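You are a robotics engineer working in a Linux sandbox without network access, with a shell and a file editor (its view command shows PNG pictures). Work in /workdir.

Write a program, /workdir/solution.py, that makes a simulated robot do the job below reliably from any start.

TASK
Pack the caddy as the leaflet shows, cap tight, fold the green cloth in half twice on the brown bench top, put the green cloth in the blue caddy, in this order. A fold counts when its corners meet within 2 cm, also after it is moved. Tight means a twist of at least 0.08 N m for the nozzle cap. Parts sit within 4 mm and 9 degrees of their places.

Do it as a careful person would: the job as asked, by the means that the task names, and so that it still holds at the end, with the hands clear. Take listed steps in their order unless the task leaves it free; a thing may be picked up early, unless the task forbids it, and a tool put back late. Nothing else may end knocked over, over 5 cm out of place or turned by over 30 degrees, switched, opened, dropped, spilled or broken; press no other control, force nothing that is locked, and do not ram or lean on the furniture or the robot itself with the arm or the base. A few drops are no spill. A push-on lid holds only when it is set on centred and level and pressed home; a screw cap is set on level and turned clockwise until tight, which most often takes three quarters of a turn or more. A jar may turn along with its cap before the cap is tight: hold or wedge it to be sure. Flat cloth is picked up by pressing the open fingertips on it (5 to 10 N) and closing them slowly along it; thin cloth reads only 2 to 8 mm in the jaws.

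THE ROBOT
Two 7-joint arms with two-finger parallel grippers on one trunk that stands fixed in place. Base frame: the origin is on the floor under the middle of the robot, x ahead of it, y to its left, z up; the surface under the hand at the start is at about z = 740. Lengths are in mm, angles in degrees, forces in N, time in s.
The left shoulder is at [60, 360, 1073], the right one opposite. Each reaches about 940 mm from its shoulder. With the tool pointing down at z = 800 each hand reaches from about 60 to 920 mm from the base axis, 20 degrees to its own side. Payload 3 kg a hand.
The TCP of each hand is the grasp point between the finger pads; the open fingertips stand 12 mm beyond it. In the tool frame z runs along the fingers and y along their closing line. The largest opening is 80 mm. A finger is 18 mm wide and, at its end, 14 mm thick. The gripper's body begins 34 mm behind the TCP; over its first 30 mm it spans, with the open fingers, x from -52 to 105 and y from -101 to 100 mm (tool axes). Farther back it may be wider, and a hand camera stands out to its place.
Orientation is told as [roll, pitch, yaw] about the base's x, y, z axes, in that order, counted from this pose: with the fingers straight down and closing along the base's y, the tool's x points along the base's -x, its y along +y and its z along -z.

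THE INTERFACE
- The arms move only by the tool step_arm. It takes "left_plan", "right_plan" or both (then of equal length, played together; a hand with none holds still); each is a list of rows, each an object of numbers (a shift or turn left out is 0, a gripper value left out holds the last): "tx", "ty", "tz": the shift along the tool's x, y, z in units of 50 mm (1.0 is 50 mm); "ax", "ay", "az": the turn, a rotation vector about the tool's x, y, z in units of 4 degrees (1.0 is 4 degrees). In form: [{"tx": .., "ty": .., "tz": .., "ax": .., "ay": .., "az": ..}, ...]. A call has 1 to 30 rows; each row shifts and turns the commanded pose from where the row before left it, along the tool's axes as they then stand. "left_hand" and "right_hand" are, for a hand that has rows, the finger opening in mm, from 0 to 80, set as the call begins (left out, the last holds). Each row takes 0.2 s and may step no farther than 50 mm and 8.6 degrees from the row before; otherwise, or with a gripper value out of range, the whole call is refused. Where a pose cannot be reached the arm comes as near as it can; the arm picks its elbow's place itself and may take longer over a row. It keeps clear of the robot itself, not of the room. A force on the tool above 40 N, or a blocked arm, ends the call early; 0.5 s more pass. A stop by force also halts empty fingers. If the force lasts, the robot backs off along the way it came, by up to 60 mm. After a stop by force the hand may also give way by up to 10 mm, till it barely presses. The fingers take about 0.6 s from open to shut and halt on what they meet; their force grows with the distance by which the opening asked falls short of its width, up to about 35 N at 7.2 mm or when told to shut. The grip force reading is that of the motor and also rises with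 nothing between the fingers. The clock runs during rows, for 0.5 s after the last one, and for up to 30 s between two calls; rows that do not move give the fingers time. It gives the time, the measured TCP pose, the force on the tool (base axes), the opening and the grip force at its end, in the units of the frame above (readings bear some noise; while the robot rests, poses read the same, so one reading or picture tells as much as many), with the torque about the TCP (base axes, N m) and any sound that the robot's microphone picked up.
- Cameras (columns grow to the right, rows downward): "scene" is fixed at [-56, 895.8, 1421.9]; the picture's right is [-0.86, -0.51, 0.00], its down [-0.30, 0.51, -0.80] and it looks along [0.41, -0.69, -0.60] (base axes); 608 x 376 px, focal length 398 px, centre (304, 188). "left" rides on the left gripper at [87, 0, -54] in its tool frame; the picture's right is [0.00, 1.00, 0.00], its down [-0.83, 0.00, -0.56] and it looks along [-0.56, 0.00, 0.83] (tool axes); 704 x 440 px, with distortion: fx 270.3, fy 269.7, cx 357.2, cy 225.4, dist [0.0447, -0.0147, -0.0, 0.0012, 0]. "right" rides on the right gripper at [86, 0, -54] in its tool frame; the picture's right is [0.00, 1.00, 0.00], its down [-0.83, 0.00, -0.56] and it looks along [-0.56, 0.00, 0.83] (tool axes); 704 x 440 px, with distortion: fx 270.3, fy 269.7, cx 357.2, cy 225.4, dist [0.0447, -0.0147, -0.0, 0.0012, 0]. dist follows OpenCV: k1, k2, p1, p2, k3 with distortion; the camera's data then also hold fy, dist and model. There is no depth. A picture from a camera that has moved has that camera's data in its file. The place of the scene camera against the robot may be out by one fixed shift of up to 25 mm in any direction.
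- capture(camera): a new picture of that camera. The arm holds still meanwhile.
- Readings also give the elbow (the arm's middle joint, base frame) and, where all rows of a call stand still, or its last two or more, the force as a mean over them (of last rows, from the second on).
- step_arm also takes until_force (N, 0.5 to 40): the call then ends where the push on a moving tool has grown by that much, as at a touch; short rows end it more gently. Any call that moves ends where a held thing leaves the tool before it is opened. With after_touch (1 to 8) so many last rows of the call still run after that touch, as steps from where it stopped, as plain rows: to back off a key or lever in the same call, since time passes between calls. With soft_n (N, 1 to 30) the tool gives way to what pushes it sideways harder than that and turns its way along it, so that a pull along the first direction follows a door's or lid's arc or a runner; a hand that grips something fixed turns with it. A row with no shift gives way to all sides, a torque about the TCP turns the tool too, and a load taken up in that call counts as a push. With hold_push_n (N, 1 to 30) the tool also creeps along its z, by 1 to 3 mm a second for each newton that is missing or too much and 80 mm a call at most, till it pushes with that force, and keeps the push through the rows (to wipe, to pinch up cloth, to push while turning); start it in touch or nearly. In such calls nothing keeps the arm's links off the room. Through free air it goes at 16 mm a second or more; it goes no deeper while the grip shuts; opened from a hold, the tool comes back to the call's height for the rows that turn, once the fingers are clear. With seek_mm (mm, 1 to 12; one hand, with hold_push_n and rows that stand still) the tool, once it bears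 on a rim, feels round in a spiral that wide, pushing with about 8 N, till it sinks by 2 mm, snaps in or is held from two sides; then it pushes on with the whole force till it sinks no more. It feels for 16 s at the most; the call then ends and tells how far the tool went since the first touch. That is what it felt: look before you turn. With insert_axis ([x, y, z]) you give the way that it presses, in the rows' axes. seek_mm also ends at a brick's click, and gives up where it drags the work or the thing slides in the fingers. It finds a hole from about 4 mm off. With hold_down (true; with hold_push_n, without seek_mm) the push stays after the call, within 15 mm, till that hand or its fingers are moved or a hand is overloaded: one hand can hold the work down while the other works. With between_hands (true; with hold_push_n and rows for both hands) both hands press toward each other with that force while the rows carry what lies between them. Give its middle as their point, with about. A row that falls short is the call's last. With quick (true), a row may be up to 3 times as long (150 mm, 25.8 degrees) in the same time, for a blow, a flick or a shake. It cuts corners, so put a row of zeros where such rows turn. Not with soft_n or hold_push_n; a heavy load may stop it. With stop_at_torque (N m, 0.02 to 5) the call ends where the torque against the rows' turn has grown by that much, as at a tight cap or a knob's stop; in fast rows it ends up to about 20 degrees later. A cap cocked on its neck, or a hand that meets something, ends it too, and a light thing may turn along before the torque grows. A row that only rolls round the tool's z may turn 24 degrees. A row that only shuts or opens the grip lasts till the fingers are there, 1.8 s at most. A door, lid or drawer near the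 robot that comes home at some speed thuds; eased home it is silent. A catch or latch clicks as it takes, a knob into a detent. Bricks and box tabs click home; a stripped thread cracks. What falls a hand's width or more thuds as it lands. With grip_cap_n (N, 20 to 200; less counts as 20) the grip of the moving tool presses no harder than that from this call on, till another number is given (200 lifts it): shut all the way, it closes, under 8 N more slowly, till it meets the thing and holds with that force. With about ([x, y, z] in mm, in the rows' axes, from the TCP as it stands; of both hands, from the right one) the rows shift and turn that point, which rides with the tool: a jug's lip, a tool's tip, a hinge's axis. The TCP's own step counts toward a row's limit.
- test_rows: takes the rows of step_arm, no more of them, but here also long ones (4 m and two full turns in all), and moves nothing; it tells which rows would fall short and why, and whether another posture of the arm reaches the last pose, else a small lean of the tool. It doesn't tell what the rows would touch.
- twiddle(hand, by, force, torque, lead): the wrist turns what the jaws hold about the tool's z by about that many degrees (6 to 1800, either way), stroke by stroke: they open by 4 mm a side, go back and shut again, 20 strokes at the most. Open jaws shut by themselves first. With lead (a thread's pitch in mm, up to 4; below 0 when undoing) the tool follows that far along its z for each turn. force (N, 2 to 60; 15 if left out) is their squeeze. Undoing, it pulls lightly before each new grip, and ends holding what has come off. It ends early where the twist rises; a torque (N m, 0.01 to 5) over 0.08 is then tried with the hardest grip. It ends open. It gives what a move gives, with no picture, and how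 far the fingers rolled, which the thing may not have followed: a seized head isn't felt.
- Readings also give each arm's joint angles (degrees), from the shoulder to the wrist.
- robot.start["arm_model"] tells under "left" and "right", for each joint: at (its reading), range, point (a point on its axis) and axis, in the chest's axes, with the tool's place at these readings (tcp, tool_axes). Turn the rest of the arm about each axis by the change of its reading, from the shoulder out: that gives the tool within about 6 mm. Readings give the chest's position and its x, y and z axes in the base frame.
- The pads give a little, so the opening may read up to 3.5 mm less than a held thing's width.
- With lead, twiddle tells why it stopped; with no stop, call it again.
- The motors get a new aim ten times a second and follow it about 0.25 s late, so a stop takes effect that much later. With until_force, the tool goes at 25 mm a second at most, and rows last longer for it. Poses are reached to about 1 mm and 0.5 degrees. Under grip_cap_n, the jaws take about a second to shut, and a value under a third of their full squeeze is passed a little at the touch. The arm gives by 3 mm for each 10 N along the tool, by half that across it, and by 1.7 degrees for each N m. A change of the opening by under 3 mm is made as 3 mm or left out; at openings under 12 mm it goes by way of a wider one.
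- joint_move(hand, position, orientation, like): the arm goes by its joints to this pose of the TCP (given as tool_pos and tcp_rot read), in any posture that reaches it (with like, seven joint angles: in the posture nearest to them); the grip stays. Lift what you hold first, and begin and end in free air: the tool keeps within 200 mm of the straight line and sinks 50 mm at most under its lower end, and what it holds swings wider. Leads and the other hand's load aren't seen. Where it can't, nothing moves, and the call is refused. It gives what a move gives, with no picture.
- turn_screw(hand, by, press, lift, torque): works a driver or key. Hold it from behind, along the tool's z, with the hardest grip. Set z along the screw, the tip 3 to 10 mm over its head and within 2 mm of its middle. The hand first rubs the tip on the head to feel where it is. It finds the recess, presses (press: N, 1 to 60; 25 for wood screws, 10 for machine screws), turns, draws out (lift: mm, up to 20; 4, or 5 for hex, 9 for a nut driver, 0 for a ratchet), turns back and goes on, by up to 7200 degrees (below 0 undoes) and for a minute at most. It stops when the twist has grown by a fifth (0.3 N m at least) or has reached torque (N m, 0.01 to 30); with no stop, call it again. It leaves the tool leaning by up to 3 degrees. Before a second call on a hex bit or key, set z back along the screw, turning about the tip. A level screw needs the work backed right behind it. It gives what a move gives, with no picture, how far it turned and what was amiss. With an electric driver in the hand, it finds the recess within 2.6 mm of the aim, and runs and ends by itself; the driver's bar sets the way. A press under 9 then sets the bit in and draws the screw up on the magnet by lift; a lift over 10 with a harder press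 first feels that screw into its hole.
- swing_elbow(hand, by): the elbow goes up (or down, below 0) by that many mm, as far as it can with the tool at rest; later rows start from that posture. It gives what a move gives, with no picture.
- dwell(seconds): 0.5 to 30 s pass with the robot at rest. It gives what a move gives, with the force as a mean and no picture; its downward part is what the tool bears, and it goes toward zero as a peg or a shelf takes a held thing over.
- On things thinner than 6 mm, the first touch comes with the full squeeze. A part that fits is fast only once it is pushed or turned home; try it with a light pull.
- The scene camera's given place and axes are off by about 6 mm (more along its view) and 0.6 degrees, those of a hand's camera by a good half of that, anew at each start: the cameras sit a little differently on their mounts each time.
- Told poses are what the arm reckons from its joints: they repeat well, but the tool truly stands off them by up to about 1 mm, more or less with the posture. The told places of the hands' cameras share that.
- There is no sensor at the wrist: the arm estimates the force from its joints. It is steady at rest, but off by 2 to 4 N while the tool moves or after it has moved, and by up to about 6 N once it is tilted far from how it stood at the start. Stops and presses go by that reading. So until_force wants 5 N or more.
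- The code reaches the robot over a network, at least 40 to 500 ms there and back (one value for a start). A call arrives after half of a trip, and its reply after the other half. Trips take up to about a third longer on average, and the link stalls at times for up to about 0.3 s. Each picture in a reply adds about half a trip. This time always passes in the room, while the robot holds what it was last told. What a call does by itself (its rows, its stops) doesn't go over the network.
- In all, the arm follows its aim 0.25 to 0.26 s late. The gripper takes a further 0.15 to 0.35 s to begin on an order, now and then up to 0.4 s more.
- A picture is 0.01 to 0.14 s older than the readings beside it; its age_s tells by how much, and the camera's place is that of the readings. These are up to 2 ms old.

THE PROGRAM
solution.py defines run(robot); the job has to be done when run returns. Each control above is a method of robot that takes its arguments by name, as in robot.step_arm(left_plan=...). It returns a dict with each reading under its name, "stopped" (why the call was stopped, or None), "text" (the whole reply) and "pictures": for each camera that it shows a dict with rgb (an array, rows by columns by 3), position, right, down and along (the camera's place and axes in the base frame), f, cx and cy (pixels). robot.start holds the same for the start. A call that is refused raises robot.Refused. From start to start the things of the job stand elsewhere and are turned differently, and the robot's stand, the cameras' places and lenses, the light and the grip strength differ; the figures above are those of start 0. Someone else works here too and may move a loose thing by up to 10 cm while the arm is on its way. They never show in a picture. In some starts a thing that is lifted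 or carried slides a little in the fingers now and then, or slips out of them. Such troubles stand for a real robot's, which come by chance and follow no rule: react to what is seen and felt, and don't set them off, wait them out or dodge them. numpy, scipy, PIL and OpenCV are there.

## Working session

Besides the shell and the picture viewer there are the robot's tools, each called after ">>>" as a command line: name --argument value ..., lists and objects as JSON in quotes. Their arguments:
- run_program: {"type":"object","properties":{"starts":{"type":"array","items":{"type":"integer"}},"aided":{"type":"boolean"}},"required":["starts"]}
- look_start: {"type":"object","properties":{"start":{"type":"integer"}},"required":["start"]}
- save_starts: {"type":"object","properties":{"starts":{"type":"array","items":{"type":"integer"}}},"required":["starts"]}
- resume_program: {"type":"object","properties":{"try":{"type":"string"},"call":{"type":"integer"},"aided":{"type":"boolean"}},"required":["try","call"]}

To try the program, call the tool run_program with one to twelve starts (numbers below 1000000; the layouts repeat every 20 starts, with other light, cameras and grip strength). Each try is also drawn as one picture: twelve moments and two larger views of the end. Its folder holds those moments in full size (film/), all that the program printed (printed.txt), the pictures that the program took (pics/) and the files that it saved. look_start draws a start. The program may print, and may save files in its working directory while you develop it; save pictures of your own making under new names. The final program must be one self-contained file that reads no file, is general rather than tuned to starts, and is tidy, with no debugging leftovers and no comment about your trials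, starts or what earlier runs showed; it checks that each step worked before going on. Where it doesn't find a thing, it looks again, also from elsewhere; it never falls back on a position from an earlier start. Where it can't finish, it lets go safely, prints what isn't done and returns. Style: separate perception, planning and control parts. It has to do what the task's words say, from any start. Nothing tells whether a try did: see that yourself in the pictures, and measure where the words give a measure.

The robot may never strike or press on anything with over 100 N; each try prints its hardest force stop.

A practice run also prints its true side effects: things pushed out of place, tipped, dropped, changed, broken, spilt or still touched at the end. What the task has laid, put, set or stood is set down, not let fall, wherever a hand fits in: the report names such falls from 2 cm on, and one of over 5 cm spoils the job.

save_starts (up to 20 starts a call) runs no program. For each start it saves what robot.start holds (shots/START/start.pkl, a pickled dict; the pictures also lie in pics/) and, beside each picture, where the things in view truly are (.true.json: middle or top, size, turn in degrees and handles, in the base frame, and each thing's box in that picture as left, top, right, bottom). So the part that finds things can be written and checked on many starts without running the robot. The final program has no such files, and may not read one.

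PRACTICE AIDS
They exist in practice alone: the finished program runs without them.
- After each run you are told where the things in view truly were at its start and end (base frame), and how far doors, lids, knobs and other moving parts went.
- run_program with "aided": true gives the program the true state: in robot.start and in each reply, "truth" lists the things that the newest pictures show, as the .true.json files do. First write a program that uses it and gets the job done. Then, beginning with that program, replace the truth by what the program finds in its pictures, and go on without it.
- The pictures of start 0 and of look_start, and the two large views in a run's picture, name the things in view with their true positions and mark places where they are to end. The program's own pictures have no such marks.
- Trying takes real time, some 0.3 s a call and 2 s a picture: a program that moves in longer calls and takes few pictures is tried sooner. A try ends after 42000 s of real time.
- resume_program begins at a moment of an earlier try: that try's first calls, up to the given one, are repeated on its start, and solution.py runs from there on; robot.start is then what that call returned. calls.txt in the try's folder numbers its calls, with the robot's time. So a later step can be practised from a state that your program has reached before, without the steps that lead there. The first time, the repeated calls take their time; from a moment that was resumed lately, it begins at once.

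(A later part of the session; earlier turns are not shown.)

```bash
cd /workdir && wc -l src/*.py dev/e27.py lib*.py kin.py 2>/dev/null; ls dev | tr '\n' ' '; cat mk.sh; cat src/a_geometry.py
```

```text
  102 src/a_geometry.py
  233 src/b_models.py
  415 src/c_perception.py
  325 src/d_planning.py
  140 src/e_control.py
  271 src/f_packing.py
    4 src/z_run.py
  128 dev/e27.py
 1618 total
aid.py e1.py e10.py e11.py e12.py e13.py e14.py e15.py e16.py e17.py e18.py e19.py e2.py e20.py e21.py e22.py e23.py e24.py e25.py e26.py e27.py e3.py e4.py e5.py e6.py e7.py e8.py e9.py geo.py k1.py k2.py kin.py ld.py lg.sh lib0.py lib1.py lib2.py lib3.py log.py m1.py m2.py m3.py m4.py m_left0.png m_left1.png m_right0.png m_right1.png m_scene0.png m_scene1.png mont.py mont2.py mount002.pkl s1.py sub.py sv.py t1.py t10.py t11.py t2.py t3.py t4.py t5.py t6.py t7.py t8.py t9.py truth.py v.png v2.png x1.py x2.py #!/bin/bash
# mk.sh [dev files...]: build solution.py
cd /workdir; (cat src/[a-z]_*.py; for f in "$@"; do cat dev/$f.py; done) > solution.py; python3 -m py_compile solution.py
"""Pack the caddy as the leaflet shows, fold the green cloth in half twice and lay it in the caddy.

Parts: geometry, models, perception, planning, control, and the job itself.
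Lengths are in mm, angles in degrees, places in the base frame.
"""
import contextlib
import copy
import functools
import itertools
from collections import namedtuple

import cv2
import numpy as np
from scipy.spatial import ConvexHull, cKDTree
from scipy.spatial.transform import Rotation

# ======================================================================================
# Geometry
# ======================================================================================

X, Y, UP = np.eye(3)
TOOL_DOWN = np.diag([-1.0, 1.0, -1.0])
norm = np.linalg.norm


def vec(*values):
    return np.array(values, float)


def unit(v):
    return v / np.maximum(norm(v, axis=-1, keepdims=True), 1e-9)


def flat(v):
    return np.asarray(v, float) * [1, 1, 0]


def heading(v):
    return np.degrees(np.arctan2(v[1], v[0]))


def direction(angle):
    return vec(np.cos(np.radians(angle)), np.sin(np.radians(angle)), 0)


def wrap(angle, period=360):
    return (angle + period / 2) % period - period / 2


def rotation(vector):
    """Matrix of a rotation vector given in degrees."""
    return cv2.Rodrigues(np.radians(np.asarray(vector, float)))[0]


def rotation_vector(matrix):
    return np.degrees(cv2.Rodrigues(matrix)[0].ravel())


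def turn(axis, angle):
    return rotation(unit(axis) * angle)


def blend(first, second, share):
    return first @ rotation(rotation_vector(first.T @ second) * share)


def tool_axes(yaw, tilt=0):
    """Fingers down at this yaw; a positive tilt leans the wrist toward the camera's side."""
    return turn(UP, yaw) @ TOOL_DOWN @ turn(Y, -tilt)


class Pose:
    """A place p and axes R (as columns). `a @ b` chains two poses or carries points."""

    def __init__(self, p=(0, 0, 0), R=np.eye(3)):
        self.p, self.R = np.array(p, float), R

    def __matmul__(self, other):
        if isinstance(other, Pose):
            return Pose(self.p + self.R @ other.p, self.R @ other.R)
        return self.p + np.asarray(other, float) @ self.R.T

    def __add__(self, shift):
        return Pose(self.p + shift, self.R)

    def inverse(self):
        return Pose(-self.p @ self.R, self.R.T)

    def back(self, distance):
        return self + self.R[:, 2] * -distance

    def at_height(self, z):
        return self + UP * (z - self.p[2])

    def toward(self, other, share):
        return Pose(self.p + (other.p - self.p) * share, blend(self.R, other.R, share))

    def steps_to(self, other, length, angle):
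        """Poses up to the other one, no more than this length and angle apart."""
        count = max(norm(other.p - self.p) / length, norm(rotation_vector(self.R.T @ other.R)) / angle, 1)
        count = int(np.ceil(count))
        return [self.toward(other, k / count) for k in range(1, count + 1)]
```

```bash
cd /workdir && cat src/b_models.py src/d_planning.py
```

```text
# ======================================================================================
# Models: the shapes of the things and of the hand
# ======================================================================================

BENCH = 740.0
CAMERA = vec(87, 0, -54)

Edges = namedtuple("Edges", "points tangents first second weights")


def edge_samples(start, end, first, second, spacing=3.0):
    """Points along an edge between two faces with the given normals."""
    length = norm(end - start)
    count = max(1, int(length / max(spacing, length / 24)))
    points = start + np.outer((np.arange(count) + 0.5) / count, end - start)
    same = [np.tile(v, (count, 1)) for v in (unit(end - start), first, second)]
    return Edges(points, *same, np.full(count, min(length / count / spacing, 1.0)))


def joined(edges):
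    return Edges(*(np.concatenate(column) for column in zip(*edges)))


def faces_eye(a, b, bend):
    """Whether an edge shows, by the cosines of its two faces toward the eye and toward each other."""
    return ((a > 0) != (b > 0)) | ((a > 0.1) & (b > 0.1) & ((bend < 0.5) | (bend > 0.9999)))


class Solid:
    """A convex body of one colour."""

    def __init__(self, corners, colour=None):
        self.hull = hull = ConvexHull(corners)
        self.corners, self.colour = hull.points[hull.vertices], colour
        self.planes = np.unique(hull.equations.round(5), axis=0)

    def edges(self):
        hull, found = self.hull, []
        for face, neighbours in enumerate(hull.neighbors):
            for k, other in enumerate(neighbours):
                first, second = hull.equations[[face, other], :3]
                if face < other and first @ second < 0.9999:
                    found.append(edge_samples(*hull.points[np.delete(hull.simplices[face], k)], first, second))
        return joined(found)

    def distance(self, points):
        return (points @ self.planes[:, :3].T + self.planes[:, 3]).max(-1)

    def hides(self, points, eye, depth=0.3):
        """Whether the sight lines from the points to the eye pass through the body."""
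        near = points @ self.planes[:, :3].T + self.planes[:, 3] + depth
        far = eye @ self.planes[:, :3].T + self.planes[:, 3] + depth
        share = near / np.where(np.abs(near - far) < 1e-9, 1e-9, near - far)
        enter = np.where(near > 0, np.where(far > 0, 2, share), 0).max(-1)
        return enter < np.where((near <= 0) & (far > 0), share, 1).min(-1)

    def surface(self, spacing):
        points = []
        for triangle in self.hull.points[self.hull.simplices]:
            n = int(norm(triangle - np.roll(triangle, 1, 0), axis=1).max() / spacing) + 1
            i, j = np.triu_indices(n + 1)
            points.append(np.stack([i, j - i, n - j], 1) / n @ triangle)
        points = np.vstack([self.corners] + points)
        return points[np.unique((points / spacing * 1.3).round(), axis=0, return_index=True)[1]]


def box(xs, ys, zs, colour=None):
    return Solid(list(itertools.product(xs, ys, zs)), colour)


def ring(radius, z, centre=(0, 0), sides=24):
    return [direction(a) * radius + (*centre, z) for a in np.arange(sides) * 360 / sides]


def lathe(profile, colour=None, sides=24):
    return Solid([p for radius, z in profile for p in ring(radius, z, sides=sides)], colour)


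def rectangle(half_x, half_y, z, centre=(0, 0)):
    return [vec(centre[0] + a * half_x, centre[1] + b * half_y, z) for a, b in ((1, 1), (-1, 1), (-1, -1), (1, -1))]


class Shape:
    """Solids in one frame, with the outlines of holes in their level faces."""

    def __init__(self, solids, holes=(), spacing=4):
        self.solids = solids
        rims = [edge_samples(a, b, UP, UP, 2.0) for hole in holes for a, b in zip(hole, hole[1:] + hole[:1])]
        self.edges = joined([solid.edges() for solid in solids] + rims)
        self.corners = np.vstack([solid.corners for solid in solids])
        self.points = np.vstack([solid.surface(spacing) for solid in solids])
        self.sparse_edges = Edges(*(column[::len(column) // 120 + 1] for column in self.edges))
        low, high = solids[0].corners.min(0), solids[0].corners.max(0)
        self.core = low + (high - low) * list(itertools.product((0.25, 0.75), (0.25, 0.75), (0.15, 0.5, 0.85)))

    def distance(self, points):
        return np.min([solid.distance(points) for solid in self.solids], axis=0)

    def hides(self, points, eye, depth=0.3):
        return np.any([solid.hides(points, eye, depth) for solid in self.solids], axis=0)

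    def visible_edges(self, eye):
        """Samples of the outlines and sharp creases that can be seen from the eye."""
        e = self.edges
        sight = unit(eye - e.points)
        keep = faces_eye((sight * e.first).sum(1), (sight * e.second).sum(1), (e.first * e.second).sum(1))
        keep[keep] = ~self.hides(e.points[keep], eye)
        return Edges(*(column[keep] for column in e))


HAND_BODY = [Solid([(side * x, y, z) for side in (1, -1) for y in (-101, 101)
                    for x, z in ((18, -34), (21, -70), (32, -90), (32, -110))]),
             box((-52, -20), (-17, 17), (-83, -48)),
             box((74, 110), (-17, 17), (-84, -52)),
             box((20, 100), (-20, 20), (-112, -80)),
             lathe([(46, -110), (62, -125), (62, -260)], sides=8)]


@functools.lru_cache(None)
def finger_shape(opening):
    half = opening / 2
    tips = [box((-9, 9), (side * half, side * (half + 14)), (-10, 12)) for side in (1, -1)]
    knuckles = [Solid([(x, side * (half + y), z) for x in (-10.5, 10.5)
                       for y, z in ((2, -10), (16, -10), (27, -25), (27, -36), (2, -36))]) for side in (1, -1)]
    return Shape(tips + knuckles, spacing=40)


class FingerMarks:
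    """The crisp edges of the wide open fingertips, which the hand's camera always has in sight."""

    LINES = (((9, 42, 9.6), (9, 53, 9.6)), ((9, 49.2, -5), (9, 49.2, 7)), ((9, 54, -5), (9, 54, 8)),
             ((-8, 41.5, -5.7), (-8, 47, -5.7)), ((-7, 48.2, -5.7), (8, 48.2, -5.7)))

    def visible_edges(self, eye):
        return joined([edge_samples(*np.multiply(line, (1, side, 1)), X, X, 1.5)
                       for line in self.LINES for side in (1, -1)])


@functools.lru_cache(None)
def hand_shape(opening):
    """The gripper in its tool frame."""
    return Shape(finger_shape(opening).solids + HAND_BODY, spacing=40)


Grasp = namedtuple("Grasp", "pose width cost")


def holds(height, closing, width, cost, short=0, tilts=range(-90, 91, 10)):
    """Grasps across a part's axis at this height, with the closing line at this heading."""
    return [Grasp(Pose(UP * height, tool_axes(closing - 90, tilt)).back(short), width, cost) for tilt in tilts]


class Part:
    """A thing to pack. Its frame stands at the middle of its foot, as it is to sit in the caddy.

    twins: turns that leave it looking the same. rests: the ways it can lie on a level top.
    """

    def __init__(self, name, solids, twins, rests, grasps):
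        self.name, self.shape, self.twins, self.rests = name, Shape(solids, spacing=3), twins, rests
        self.height = self.shape.corners[:, 2].max()
        self.middle, self.heart = UP * self.height / 2, UP * self.shape.points[:, 2].mean()
        self.grasps = [grasp for grasp in grasps if self.clears_hand(grasp)]

    def yaws(self, rest, step):
        """The turns about the upright in which the part looks different when it rests that way."""
        alike = sum(np.allclose(rest.R[2] @ twin.R, rest.R[2], atol=0.01) for twin in self.twins)
        return range(0, 360 // alike, step)

    def clears_hand(self, grasp):
        points = grasp.pose.inverse() @ self.shape.points
        bulges = (np.abs(points[:, 1]) > grasp.width / 2 + 1) & (np.abs(points[:, 0]) < 9) & (points[:, 2] < 12)
        return not bulges.any() and min(solid.distance(points).min() for solid in HAND_BODY) > 2.5


def spins(count):
    return [Pose(R=turn(UP, 360 * k / count)) for k in range(count)]


def lying(axis, height, middle):
    """On its side, with this point of its axis over the origin."""
    R = turn(axis, 90)
    return Pose(UP * height - R @ UP * middle, R)


def rounded_block(half, radius, height, colour):
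    arc = [direction(a) * radius + np.sign(direction(a // 90 * 90 + 45)) * (half - radius)
           for quarter in range(0, 360, 90) for a in quarter + vec(0, 30, 60, 89.9)]
    levels = [(z, cut) for low, cut in ((0, 1), (0.3, 0.3), (1, 0)) for z in (low * radius, height - low * radius)]
    return Solid([p * (1 - cut * radius / half) + UP * z for p in arc for z, cut in levels], colour)


BOTTLE = Part("bottle", [rounded_block(22, 4, 85, "white"), lathe([(19.8, 85), (11.5, 95.5)]),
                         lathe([(10.5, 95.5), (10.5, 110)])],
              spins(4), [Pose(), lying(Y, 22, 55)], holds(78, 90, 44, 0) + holds(64, 90, 44, 2))
CAP = Part("cap", [lathe([(14.9, 0), (14.9, 16.1)], "red"), lathe([(4.5, 16.1), (1.9, 40)])],
           spins(24), [lying(Y, 15, 20), Pose()],
           holds(9.5, 90, 30, 0, tilts=[*range(-70, -10, 10), *range(20, 80, 10)])
           + holds(9.5, 90, 30, 5, tilts=(-90, -80, -10, 0, 10, 80, 90)))
BRUSH = Part("brush", [lathe([(7.9, 0), (7.9, 72)], "orange"), lathe([(8.3, 72), (8.3, 98)]),
                       lathe([(8.3, 98), (11.3, 116.7), (9.6, 126)])],
             spins(24), [lying(Y, 9, 63)], holds(80, 90, 16, 0) + holds(76, 90, 16, 2, 4.5))
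PENCIL = Part("pencil", [box((-3.9, 3.9), (-6.8, 6.8), (0, 104), "yellow"), lathe([(4, 104), (0.5, 121.5)], sides=8)],
              spins(2), [lying(Y, 4, 61)],
              holds(92, 90, 14, 0) + holds(92, 0, 8, 2) + holds(90, 90, 14, 3, 9.5))
PAD = Part("pad", [box((-6, 6), (-20, 20), (0, 60), "wood")],
           spins(2) + [spin @ Pose(UP * 60, turn(Y, 180)) for spin in spins(2)],
           [Pose(), lying(Y, 6, 30), lying(X, 20, 30)],
           holds(55, 90, 40, 0) + holds(54, 0, 12, 1) + holds(52, 90, 40, 3, 7.5))

FLOOR, INSERT_TOP, WALL_TOP = 6.0, 30.0, 42.0
INSERT_Y = -110.0
SOCKETS = {"bottle": 93.5, "brush": 36.3, "pencil": -6.6, "first pad": -50.0, "second pad": -95.0}
PARTS = {"bottle": BOTTLE, "cap": CAP, "brush": BRUSH, "pencil": PENCIL, "first pad": PAD, "second pad": PAD}
CADDY = Shape([box((-131, -125), (-148, 148), (0, WALL_TOP)), box((125, 131), (-148, 148), (0, WALL_TOP)),
               box((-126, 126), (-148, -142), (0, WALL_TOP)), box((-126, 126), (142, 148), (0, WALL_TOP)),
               box((-126, 126), (-78, -72), (0, WALL_TOP)), box((-125, 125), (-142, -78), (0, INSERT_TOP)),
               box((-125, 125), (-72, 142), (0, FLOOR))],
              [rectangle(23.3, 23.3, INSERT_TOP, (SOCKETS["bottle"], INSERT_Y)),
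               ring(8.8, INSERT_TOP, (SOCKETS["brush"], INSERT_Y)),
               rectangle(5, 8, INSERT_TOP, (SOCKETS["pencil"], INSERT_Y)),
               rectangle(7, 21.2, INSERT_TOP, (SOCKETS["first pad"], INSERT_Y)),
               rectangle(7, 21.2, INSERT_TOP, (SOCKETS["second pad"], INSERT_Y))], spacing=6)
COMPARTMENT = vec(0, 35, FLOOR)
CAP_SEAT, CAP_LOOSE = 96.0, 6.0

RACK_FLOOR, RACK_TOP = 5.0, 23.0
RACK_SLOTS = ((BRUSH, 65.0), (PENCIL, 19.0), (PAD, -26.0), (PAD, -71.0))
RACK = Shape([box((-97, 97), (-26.3, 26.3), (0, RACK_TOP), "wood")],
             [rectangle(7, 21.2, RACK_TOP, (x, 0)) for part, x in RACK_SLOTS if part is PAD], spacing=6)
LEAFLET = Shape([Solid([(x, y, z) for y in (-210, 210) for x, z in ((0, 0), (153, 265), (193, 0))], "white")],
                spacing=12)

# ======================================================================================
# Planning
# ======================================================================================

HANDS = ("right", "left")
WRIST = 207.0
CRUISE = 1050.0
BENCH_CLUTTER = 165.0
EASY_POSTURE, EASY_RANGE = vec(0, 20, 0, 110, 0, 75, -45), vec(60, 70, 65, 70, 130, 75, 150)

Route = namedtuple("Route", "cost way joints bones by_rows")


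def stacked(ways, length=30, angle=8):
    """Ways of equally many poses, cut into equally many short steps: places, axes, and the poses' steps."""
    p = np.array([[pose.p for pose in way] for way in ways])
    R = np.array([[pose.R for pose in way] for way in ways])
    places, axes, marks = [p[:, 0]], [R[:, 0]], [0]
    for k in range(1, p.shape[1]):
        shift = p[:, k] - p[:, k - 1]
        twist = Rotation.from_matrix(R[:, k - 1].transpose(0, 2, 1) @ R[:, k]).as_rotvec()
        count = int(max(norm(shift, axis=1).max() / length, np.degrees(norm(twist, axis=1).max()) / angle)) + 1
        for share in np.arange(1, count + 1) / count:
            places.append(p[:, k - 1] + shift * share)
            axes.append(R[:, k - 1] @ Rotation.from_rotvec(twist * share).as_matrix())
        marks.append(len(places) - 1)
    return np.array(places), np.array(axes), marks


class Arm:
    """An arm's kinematics, for many postures at a time."""

    def __init__(self, start, hand):
        model = start["arm_model"][hand]
        chest = Pose(start["chest position"], np.array(start["chest axes"]).T)
        self.at = np.array(model["at"])
        self.low, self.high = np.array(model["range"]).T
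        self.points, self.axes = chest @ model["point"], unit(np.array(model["axis"])) @ chest.R.T
        self.tool = chest @ Pose(model["tcp"], np.array(model["tool_axes"]).T)
        self.shoulder = self.points[1]
        self.cross = np.array([np.cross(np.eye(3), axis) for axis in self.axes])

    def chain(self, joints):
        """The tool's places and axes, and the joints' points and axes."""
        angle = np.radians(joints - self.at).T[..., None, None]
        turns = np.eye(3) + np.sin(angle) * self.cross[:, None] + (1 - np.cos(angle)) * (self.cross @ self.cross)[:, None]
        R, shift, points, axes = np.broadcast_to(np.eye(3), turns[0].shape), 0, [], []
        for point, axis, one in zip(self.points, self.axes, turns):
            points.append(R @ point + shift)
            axes.append(R @ axis)
            R = R @ one
            shift = points[-1] - R @ point
        return R @ self.tool.p + shift, R @ self.tool.R, np.stack(points, 1), np.stack(axes, 1)

    def correction(self, joints, p, R, free, damping=1e-4):
        """The least change of the free joints toward the poses, and how far off they are."""
        place, frame, points, axes = self.chain(joints)
        twist = np.cross(frame, R, axis=1).sum(2) / 2
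        past = np.einsum("nij,nij->n", frame, R) < 1
        twist[past] = unit(twist[past] + 1e-6)
        error = np.hstack([(p - place) / 500, twist])
        slopes = np.concatenate([np.cross(axes, place[:, None] - points) / 500, axes], 2) * free[..., None]
        pull = np.linalg.solve(slopes.transpose(0, 2, 1) @ slopes + damping * np.eye(6), error[..., None])
        return np.degrees((slopes @ pull)[..., 0]), np.abs(error).max(1)

    def postures(self, p, R):
        """Various postures that reach each of the poses, and the pose that each belongs to."""
        seeds = np.array([(-0.7 * swing, 25, swing, 125, roll, 50, 0)
                          for swing in (0, -20, 20, -40, 40, -65, 65) for roll in (0, 110, -110)], float)
        owner = np.repeat(np.arange(len(p)), len(seeds))
        p, R, joints = p[owner], R[owner], np.tile(seeds, (len(p), 1))
        joints[:, 0] += heading((p - WRIST * R[..., 2] - self.shoulder).T)
        joints[:, 6] = wrap(heading(np.einsum("nij,ni->jn", self.chain(joints)[1], R[..., 0])) + 45) - 45
        free = np.tile(np.arange(7) != 2, (len(p), 1))
        for _ in range(16):
            change, error = self.correction(joints, p, R, free, 5e-4)
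            change *= 30 / np.maximum(np.abs(change).max(1, keepdims=True), 30)
            joints = np.clip(joints + change, self.low, self.high)
        good = error < 2e-3
        keep = np.unique(np.c_[owner, (joints / 8).round()][good], axis=0, return_index=True)[1]
        return joints[good][keep], owner[good][keep]

    def bones(self, joints):
        """Points along the arm's middle line, from its foot to the hand."""
        place, frame, points, _ = self.chain(joints)
        knots = [points[:, 0] - UP * 300, points[:, 0], points[:, 3], points[:, 4]]
        line = [a + (b - a) * share for a, b in zip(knots, knots[1:]) for share in (0, 0.25, 0.5, 0.75)]
        return np.stack(line + [points[:, 4], place - frame[..., 2] * WRIST, place - frame[..., 2] * 140], 1)

    def follow(self, joints, places, axes):
        """How the joints go when rows lead the tool through the poses, and how awkward that is."""
        path, stuck, lost = [], 0, False
        for p, R in zip(places, axes):
            free = np.ones(joints.shape, bool)
            for _ in range(3):
                change, error = self.correction(joints, p, R, free)
                free &= (joints + change > self.low) & (joints + change < self.high)
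                joints = np.clip(joints + change, self.low, self.high)
            camera = p + R @ vec(100, 0, -68) - self.shoulder
            lost = lost | (error > 6e-3) | (norm(camera[:, :2], axis=1) < 116)
            stuck = stuck + ~free.all(1)
            path.append(joints)
        path = np.array(path)
        margin = np.minimum(np.minimum(path - self.low, self.high - path).min((0, 2)), 25)
        speed = np.abs(np.diff(path, axis=0, prepend=path[:1])).max((0, 2))
        elbow = self.chain(path[::3].reshape(-1, 7))[2][:, 3, 2].reshape(-1, len(joints)).min(0)
        twisted = np.maximum(np.abs(path - EASY_POSTURE) - EASY_RANGE, 0).sum(2).max(0)
        cost = (twisted / 4 + 2 * stuck + 2 * np.maximum(12 - margin, 0) + 0.2 * (25 - margin) + 0.7 * np.maximum(speed - 15, 0)
                + np.maximum(1200 - elbow, 0) / 15 + np.maximum(50 - path[..., 3].min(0), 0) / 2)
        return path, np.where(lost, np.inf, cost)

    def routes(self, ways, now, tool, by_rows_only=False):
        """For each way, the postures to go it in, best first; entered by rows from the present one, or by joints."""
        places, axes, marks = stacked(ways)
        lead = stacked([[tool, way[0]] for way in ways])
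        path, entry = self.follow(np.tile(now, (len(ways), 1)), *lead[:2])
        joints, owner, entry = path[-1], np.arange(len(ways)), entry / 4
        if not by_rows_only:
            others, owners = self.postures(places[0], axes[0])
            joints, owner = np.vstack([joints, others]), np.concatenate([owner, owners])
            entry = np.concatenate([entry, 2 + np.abs(others[:, 2]) / 30 + np.abs(others - now).max(1) / 100])
        path, cost = self.follow(joints, places[:, owner], axes[:, owner])
        cost, found = cost + entry, [[] for _ in ways]
        for k in np.argsort(cost)[:np.isfinite(cost).sum()]:
            if len(found[owner[k]]) < 8:
                bones = self.bones(path[marks, k])
                found[owner[k]].append(Route(cost[k], ways[owner[k]], joints[k], bones, k < len(ways)))
        return found

    def strain(self, pose):
        """A quick guess at how awkward a pose is for the arm."""
        reach = pose.back(WRIST).p - self.shoulder
        return max(380 - norm(reach), norm(reach) - 720, 0) / 10


class Obstacles:
    """Points on everything that the hand and arm must keep off."""

    def __init__(self, clouds):
        self.points = np.vstack(clouds)
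        self.tree = cKDTree(self.points)

    def gap(self, shape, pose):
        """The room between a shape and the obstacles or the bench, counted up to 20 mm."""
        gap, into = 20.0, pose.inverse()
        for solid in shape.solids:
            corners = pose @ solid.corners
            low, high = corners.min(0) - gap, corners.max(0) + gap
            near = self.points[self.points[:, 2] > low[2]]
            near = near[((near > low) & (near < high)).all(1)]
            gap = min(gap, corners[:, 2].min() - BENCH + 6, solid.distance(into @ near).min(initial=gap))
            if gap < 0:
                break
        return gap

    def arm_gap(self, bones):
        points = bones[:, 8:14].reshape(-1, 3)
        return min(self.tree.query(points)[0].min(), points[:, 2].min() - BENCH) - 65


def crowding(gap):
    return np.inf if gap < 2 else max(11 - gap, 0) ** 2 / 8


Stance = namedtuple("Stance", "cost frame tool opening")
Transfer = namedtuple("Transfer", "cost grasp pick place route")

STAND_OFF = 70


def by_cost(options):
    return sorted(options, key=lambda option: option.cost)


def hub(pose):
    """Free air from which to begin a way."""
    wrist = pose.back(WRIST).p
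    return pose.at_height(CRUISE) + X * (np.clip(wrist[0], 450, 580) - wrist[0])


def aloft(tool, load=None):
    """The tool raised till it, and the points of its load, clear all that stands on the bench."""
    points = hand_shape(80).corners if load is None else np.vstack([hand_shape(80).corners, load])
    return tool + UP * max(BENCH + BENCH_CLUTTER - (tool @ points)[:, 2].min(), 0)


def way_in(tool):
    return [aloft(tool.back(STAND_OFF)), tool.back(STAND_OFF), tool]


def way_out(tool):
    return [tool.back(45), aloft(tool.back(45)), hub(tool.back(45))]


def load_of(part, grasp):
    return grasp.pose.inverse() @ part.shape.corners


def makeshift_grasps(part, rest):
    """Any grasps, from above, in which the pads meet the resting part on opposite sides."""
    points, found = rest @ part.shape.points, []
    top = points[:, 2].max()
    heights = {max(top - depth, BENCH + 13.5) for depth in (15, 8, -3)}
    for yaw, tilt, side, z in itertools.product(range(0, 360, 10), (0, 15, -15, 30, -30), (0, 4, -4), heights):
        tool = Pose(rest @ part.heart, tool_axes(yaw, tilt)).at_height(z) @ Pose(X * side)
        x, y, depth = (tool.inverse() @ points).T
        pad, core = (np.abs(x) < 9) & (depth < 12), (np.abs(x) < 7) & (depth < 9)
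        if core.sum() < 10 or np.ptp(y[pad]) > min(np.ptp(y[core]) + 1.2, 66):
            continue
        low, high = y[core].min(), y[core].max()
        first, second = (np.c_[x, depth][core & (np.abs(y - end) < 0.8)] for end in (low, high))
        if norm(first[:, None] - second, axis=2).min() < 0.35 * (high - low):
            cost = 3 + abs(side) / 2 + max(z + 15 - top, 0) / 4
            found.append(Grasp(rest.inverse() @ tool @ Pose(Y * (low + high) / 2), high - low, cost))
    return found


class PartPlanner:
    """Finds how one arm can take a part from one place to another."""

    def __init__(self, arm, joints, tool, obstacles, part, failed=()):
        self.arm, self.joints, self.tool, self.obstacles, self.part = arm, joints, tool, obstacles, part
        self.failed = failed

    def stance(self, frame, grasp, slacks):
        """The hand at a grasp of the part in this frame, opened by the best of the slacks; None without room."""
        tool = frame @ grasp.pose
        if abs(tool.R[2, 1]) > 0.1 or tool.R[2, 2] > 0.1 or self.arm.strain(tool) > 20:
            return None
        best, lean = None, np.degrees(np.arccos(min(-tool.R[2, 2], 1)))
        shunned = sum(len(tool.steps_to(pose, 25, 25)) == 1 for pose in self.failed)
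        for k, slack in enumerate(slacks):
            opening, gap = round(grasp.width + slack), 20
            for pose in (tool, tool.back(22), tool.back(45), tool + UP * 28):
                gap = min(gap, self.obstacles.gap(hand_shape(opening), pose)) if gap >= 2 else gap
            cost = self.arm.strain(tool) + lean / 12 + crowding(gap) + 3 * k + 12 * shunned
            if cost < (best.cost if best else np.inf):
                best = Stance(cost, frame, tool, opening)
            if gap > 7:
                break
        return best

    def stances(self, frame, twins, grasps, slacks):
        """By grasp, the stances in which the hand has room."""
        found = {grasp: [stance for twin in twins if (stance := self.stance(frame @ twin, grasp, slacks))]
                 for grasp in grasps}
        return {grasp: stances for grasp, stances in found.items() if stances}

    def picks(self, rest, grasps=None):
        return self.stances(rest, self.part.twins, self.part.grasps if grasps is None else grasps, (18, 8))

    def places(self, goal, grasps=None):
        return self.stances(goal, self.part.twins, self.part.grasps if grasps is None else grasps, (9,))

    def makeshift_picks(self, rest):
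        picks = self.stances(rest, [Pose()], makeshift_grasps(self.part, rest), (14, 7))
        return dict(sorted(picks.items(), key=lambda item: item[0].cost + item[1][0].cost)[:12])

    @staticmethod
    def pairs(picks, places):
        found = []
        for grasp in places:
            for pick, place in itertools.product(picks.get(grasp, ()), places[grasp]):
                swing = norm(rotation_vector(pick.tool.R.T @ place.tool.R))
                found.append(Transfer(grasp.cost + pick.cost + place.cost + swing / 60, grasp, pick, place, None))
        return by_cost(found)

    def way(self, transfer):
        pick, place, load = transfer.pick.tool, transfer.place.tool, load_of(self.part, transfer.grasp)
        before = way_in(pick)
        return [hub(before[0])] + before + [aloft(pick, load), aloft(place, load), place] + way_out(place)

    def routed(self, transfers, batch=40, batches=5):
        """Those of the transfers that the arm can do, best first."""
        found = []
        for first in range(0, min(len(transfers), batch * batches), batch):
            some = transfers[first:first + batch]
            for transfer, routes in zip(some, self.arm.routes([self.way(t) for t in some], self.joints, self.tool)):
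                route = next((route for route in routes if self.obstacles.arm_gap(route.bones) > 0), None)
                if route:
                    found.append(transfer._replace(cost=transfer.cost + route.cost, route=route))
            if found and min(transfer.cost for transfer in found) < some[-1].cost + 10:
                break
        return by_cost(found)

    def rests_at(self, spot):
        """The ways in which the part can lie at a spot with room all round."""
        stops = [Pose(spot, turn(UP, yaw)) @ rest for rest in self.part.rests for yaw in self.part.yaws(rest, 30)]
        return [stop for stop in stops if self.obstacles.gap(self.part.shape, stop + UP * 4) > 7]

    def direct(self, rest, goal):
        picks = self.picks(rest)
        return self.routed(self.pairs(picks, self.places(goal, picks)))

    def aside(self, rest, spots, goal=None):
        """Transfers to a free spot; with a goal, to where the part is best taken anew for it."""
        picks, places = self.picks(rest), self.places(goal) if goal else {}
        cramped = min((stance.cost for stances in picks.values() for stance in stances), default=np.inf) > 7
        makeshifts = self.makeshift_picks(rest) if cramped else {}
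        found = []
        for spot in spots:
            for stop in self.rests_at(spot):
                firsts = self.pairs(picks, self.places(stop, picks))[:3]
                if stop.R[2] @ rest.R[2] > 0.99:
                    firsts += self.pairs(makeshifts, self.stances(stop, [Pose()], makeshifts, (9,)))[:2]
                if firsts and goal:
                    onward = self.pairs(self.picks(stop, places), places)
                    firsts = [first._replace(cost=first.cost + (onward[0].cost if onward else 60)) for first in firsts]
                found += firsts
            if sum(transfer.cost < 35 for transfer in found) > 12:
                break
        return self.routed(by_cost(found), batches=2)


def viewpoint(arm, eye, yaw, target):
    """The tool pose that puts the hand's camera as near to the eye as is comfortable, with the target in sight."""
    eye = np.array(eye, float)
    for _ in range(4):
        slant = np.degrees(np.arctan2((target - eye) @ direction(yaw), eye[2] - target[2]))
        tool = Pose(eye, tool_axes(yaw, np.clip(slant - 25, -34, 25))) @ Pose(-CAMERA)
        reach = flat(tool.back(WRIST).p - arm.shoulder)
        shift = unit(reach) * (np.clip(norm(reach), 350, 660) - norm(reach))
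        eye += shift
    return tool + shift
```

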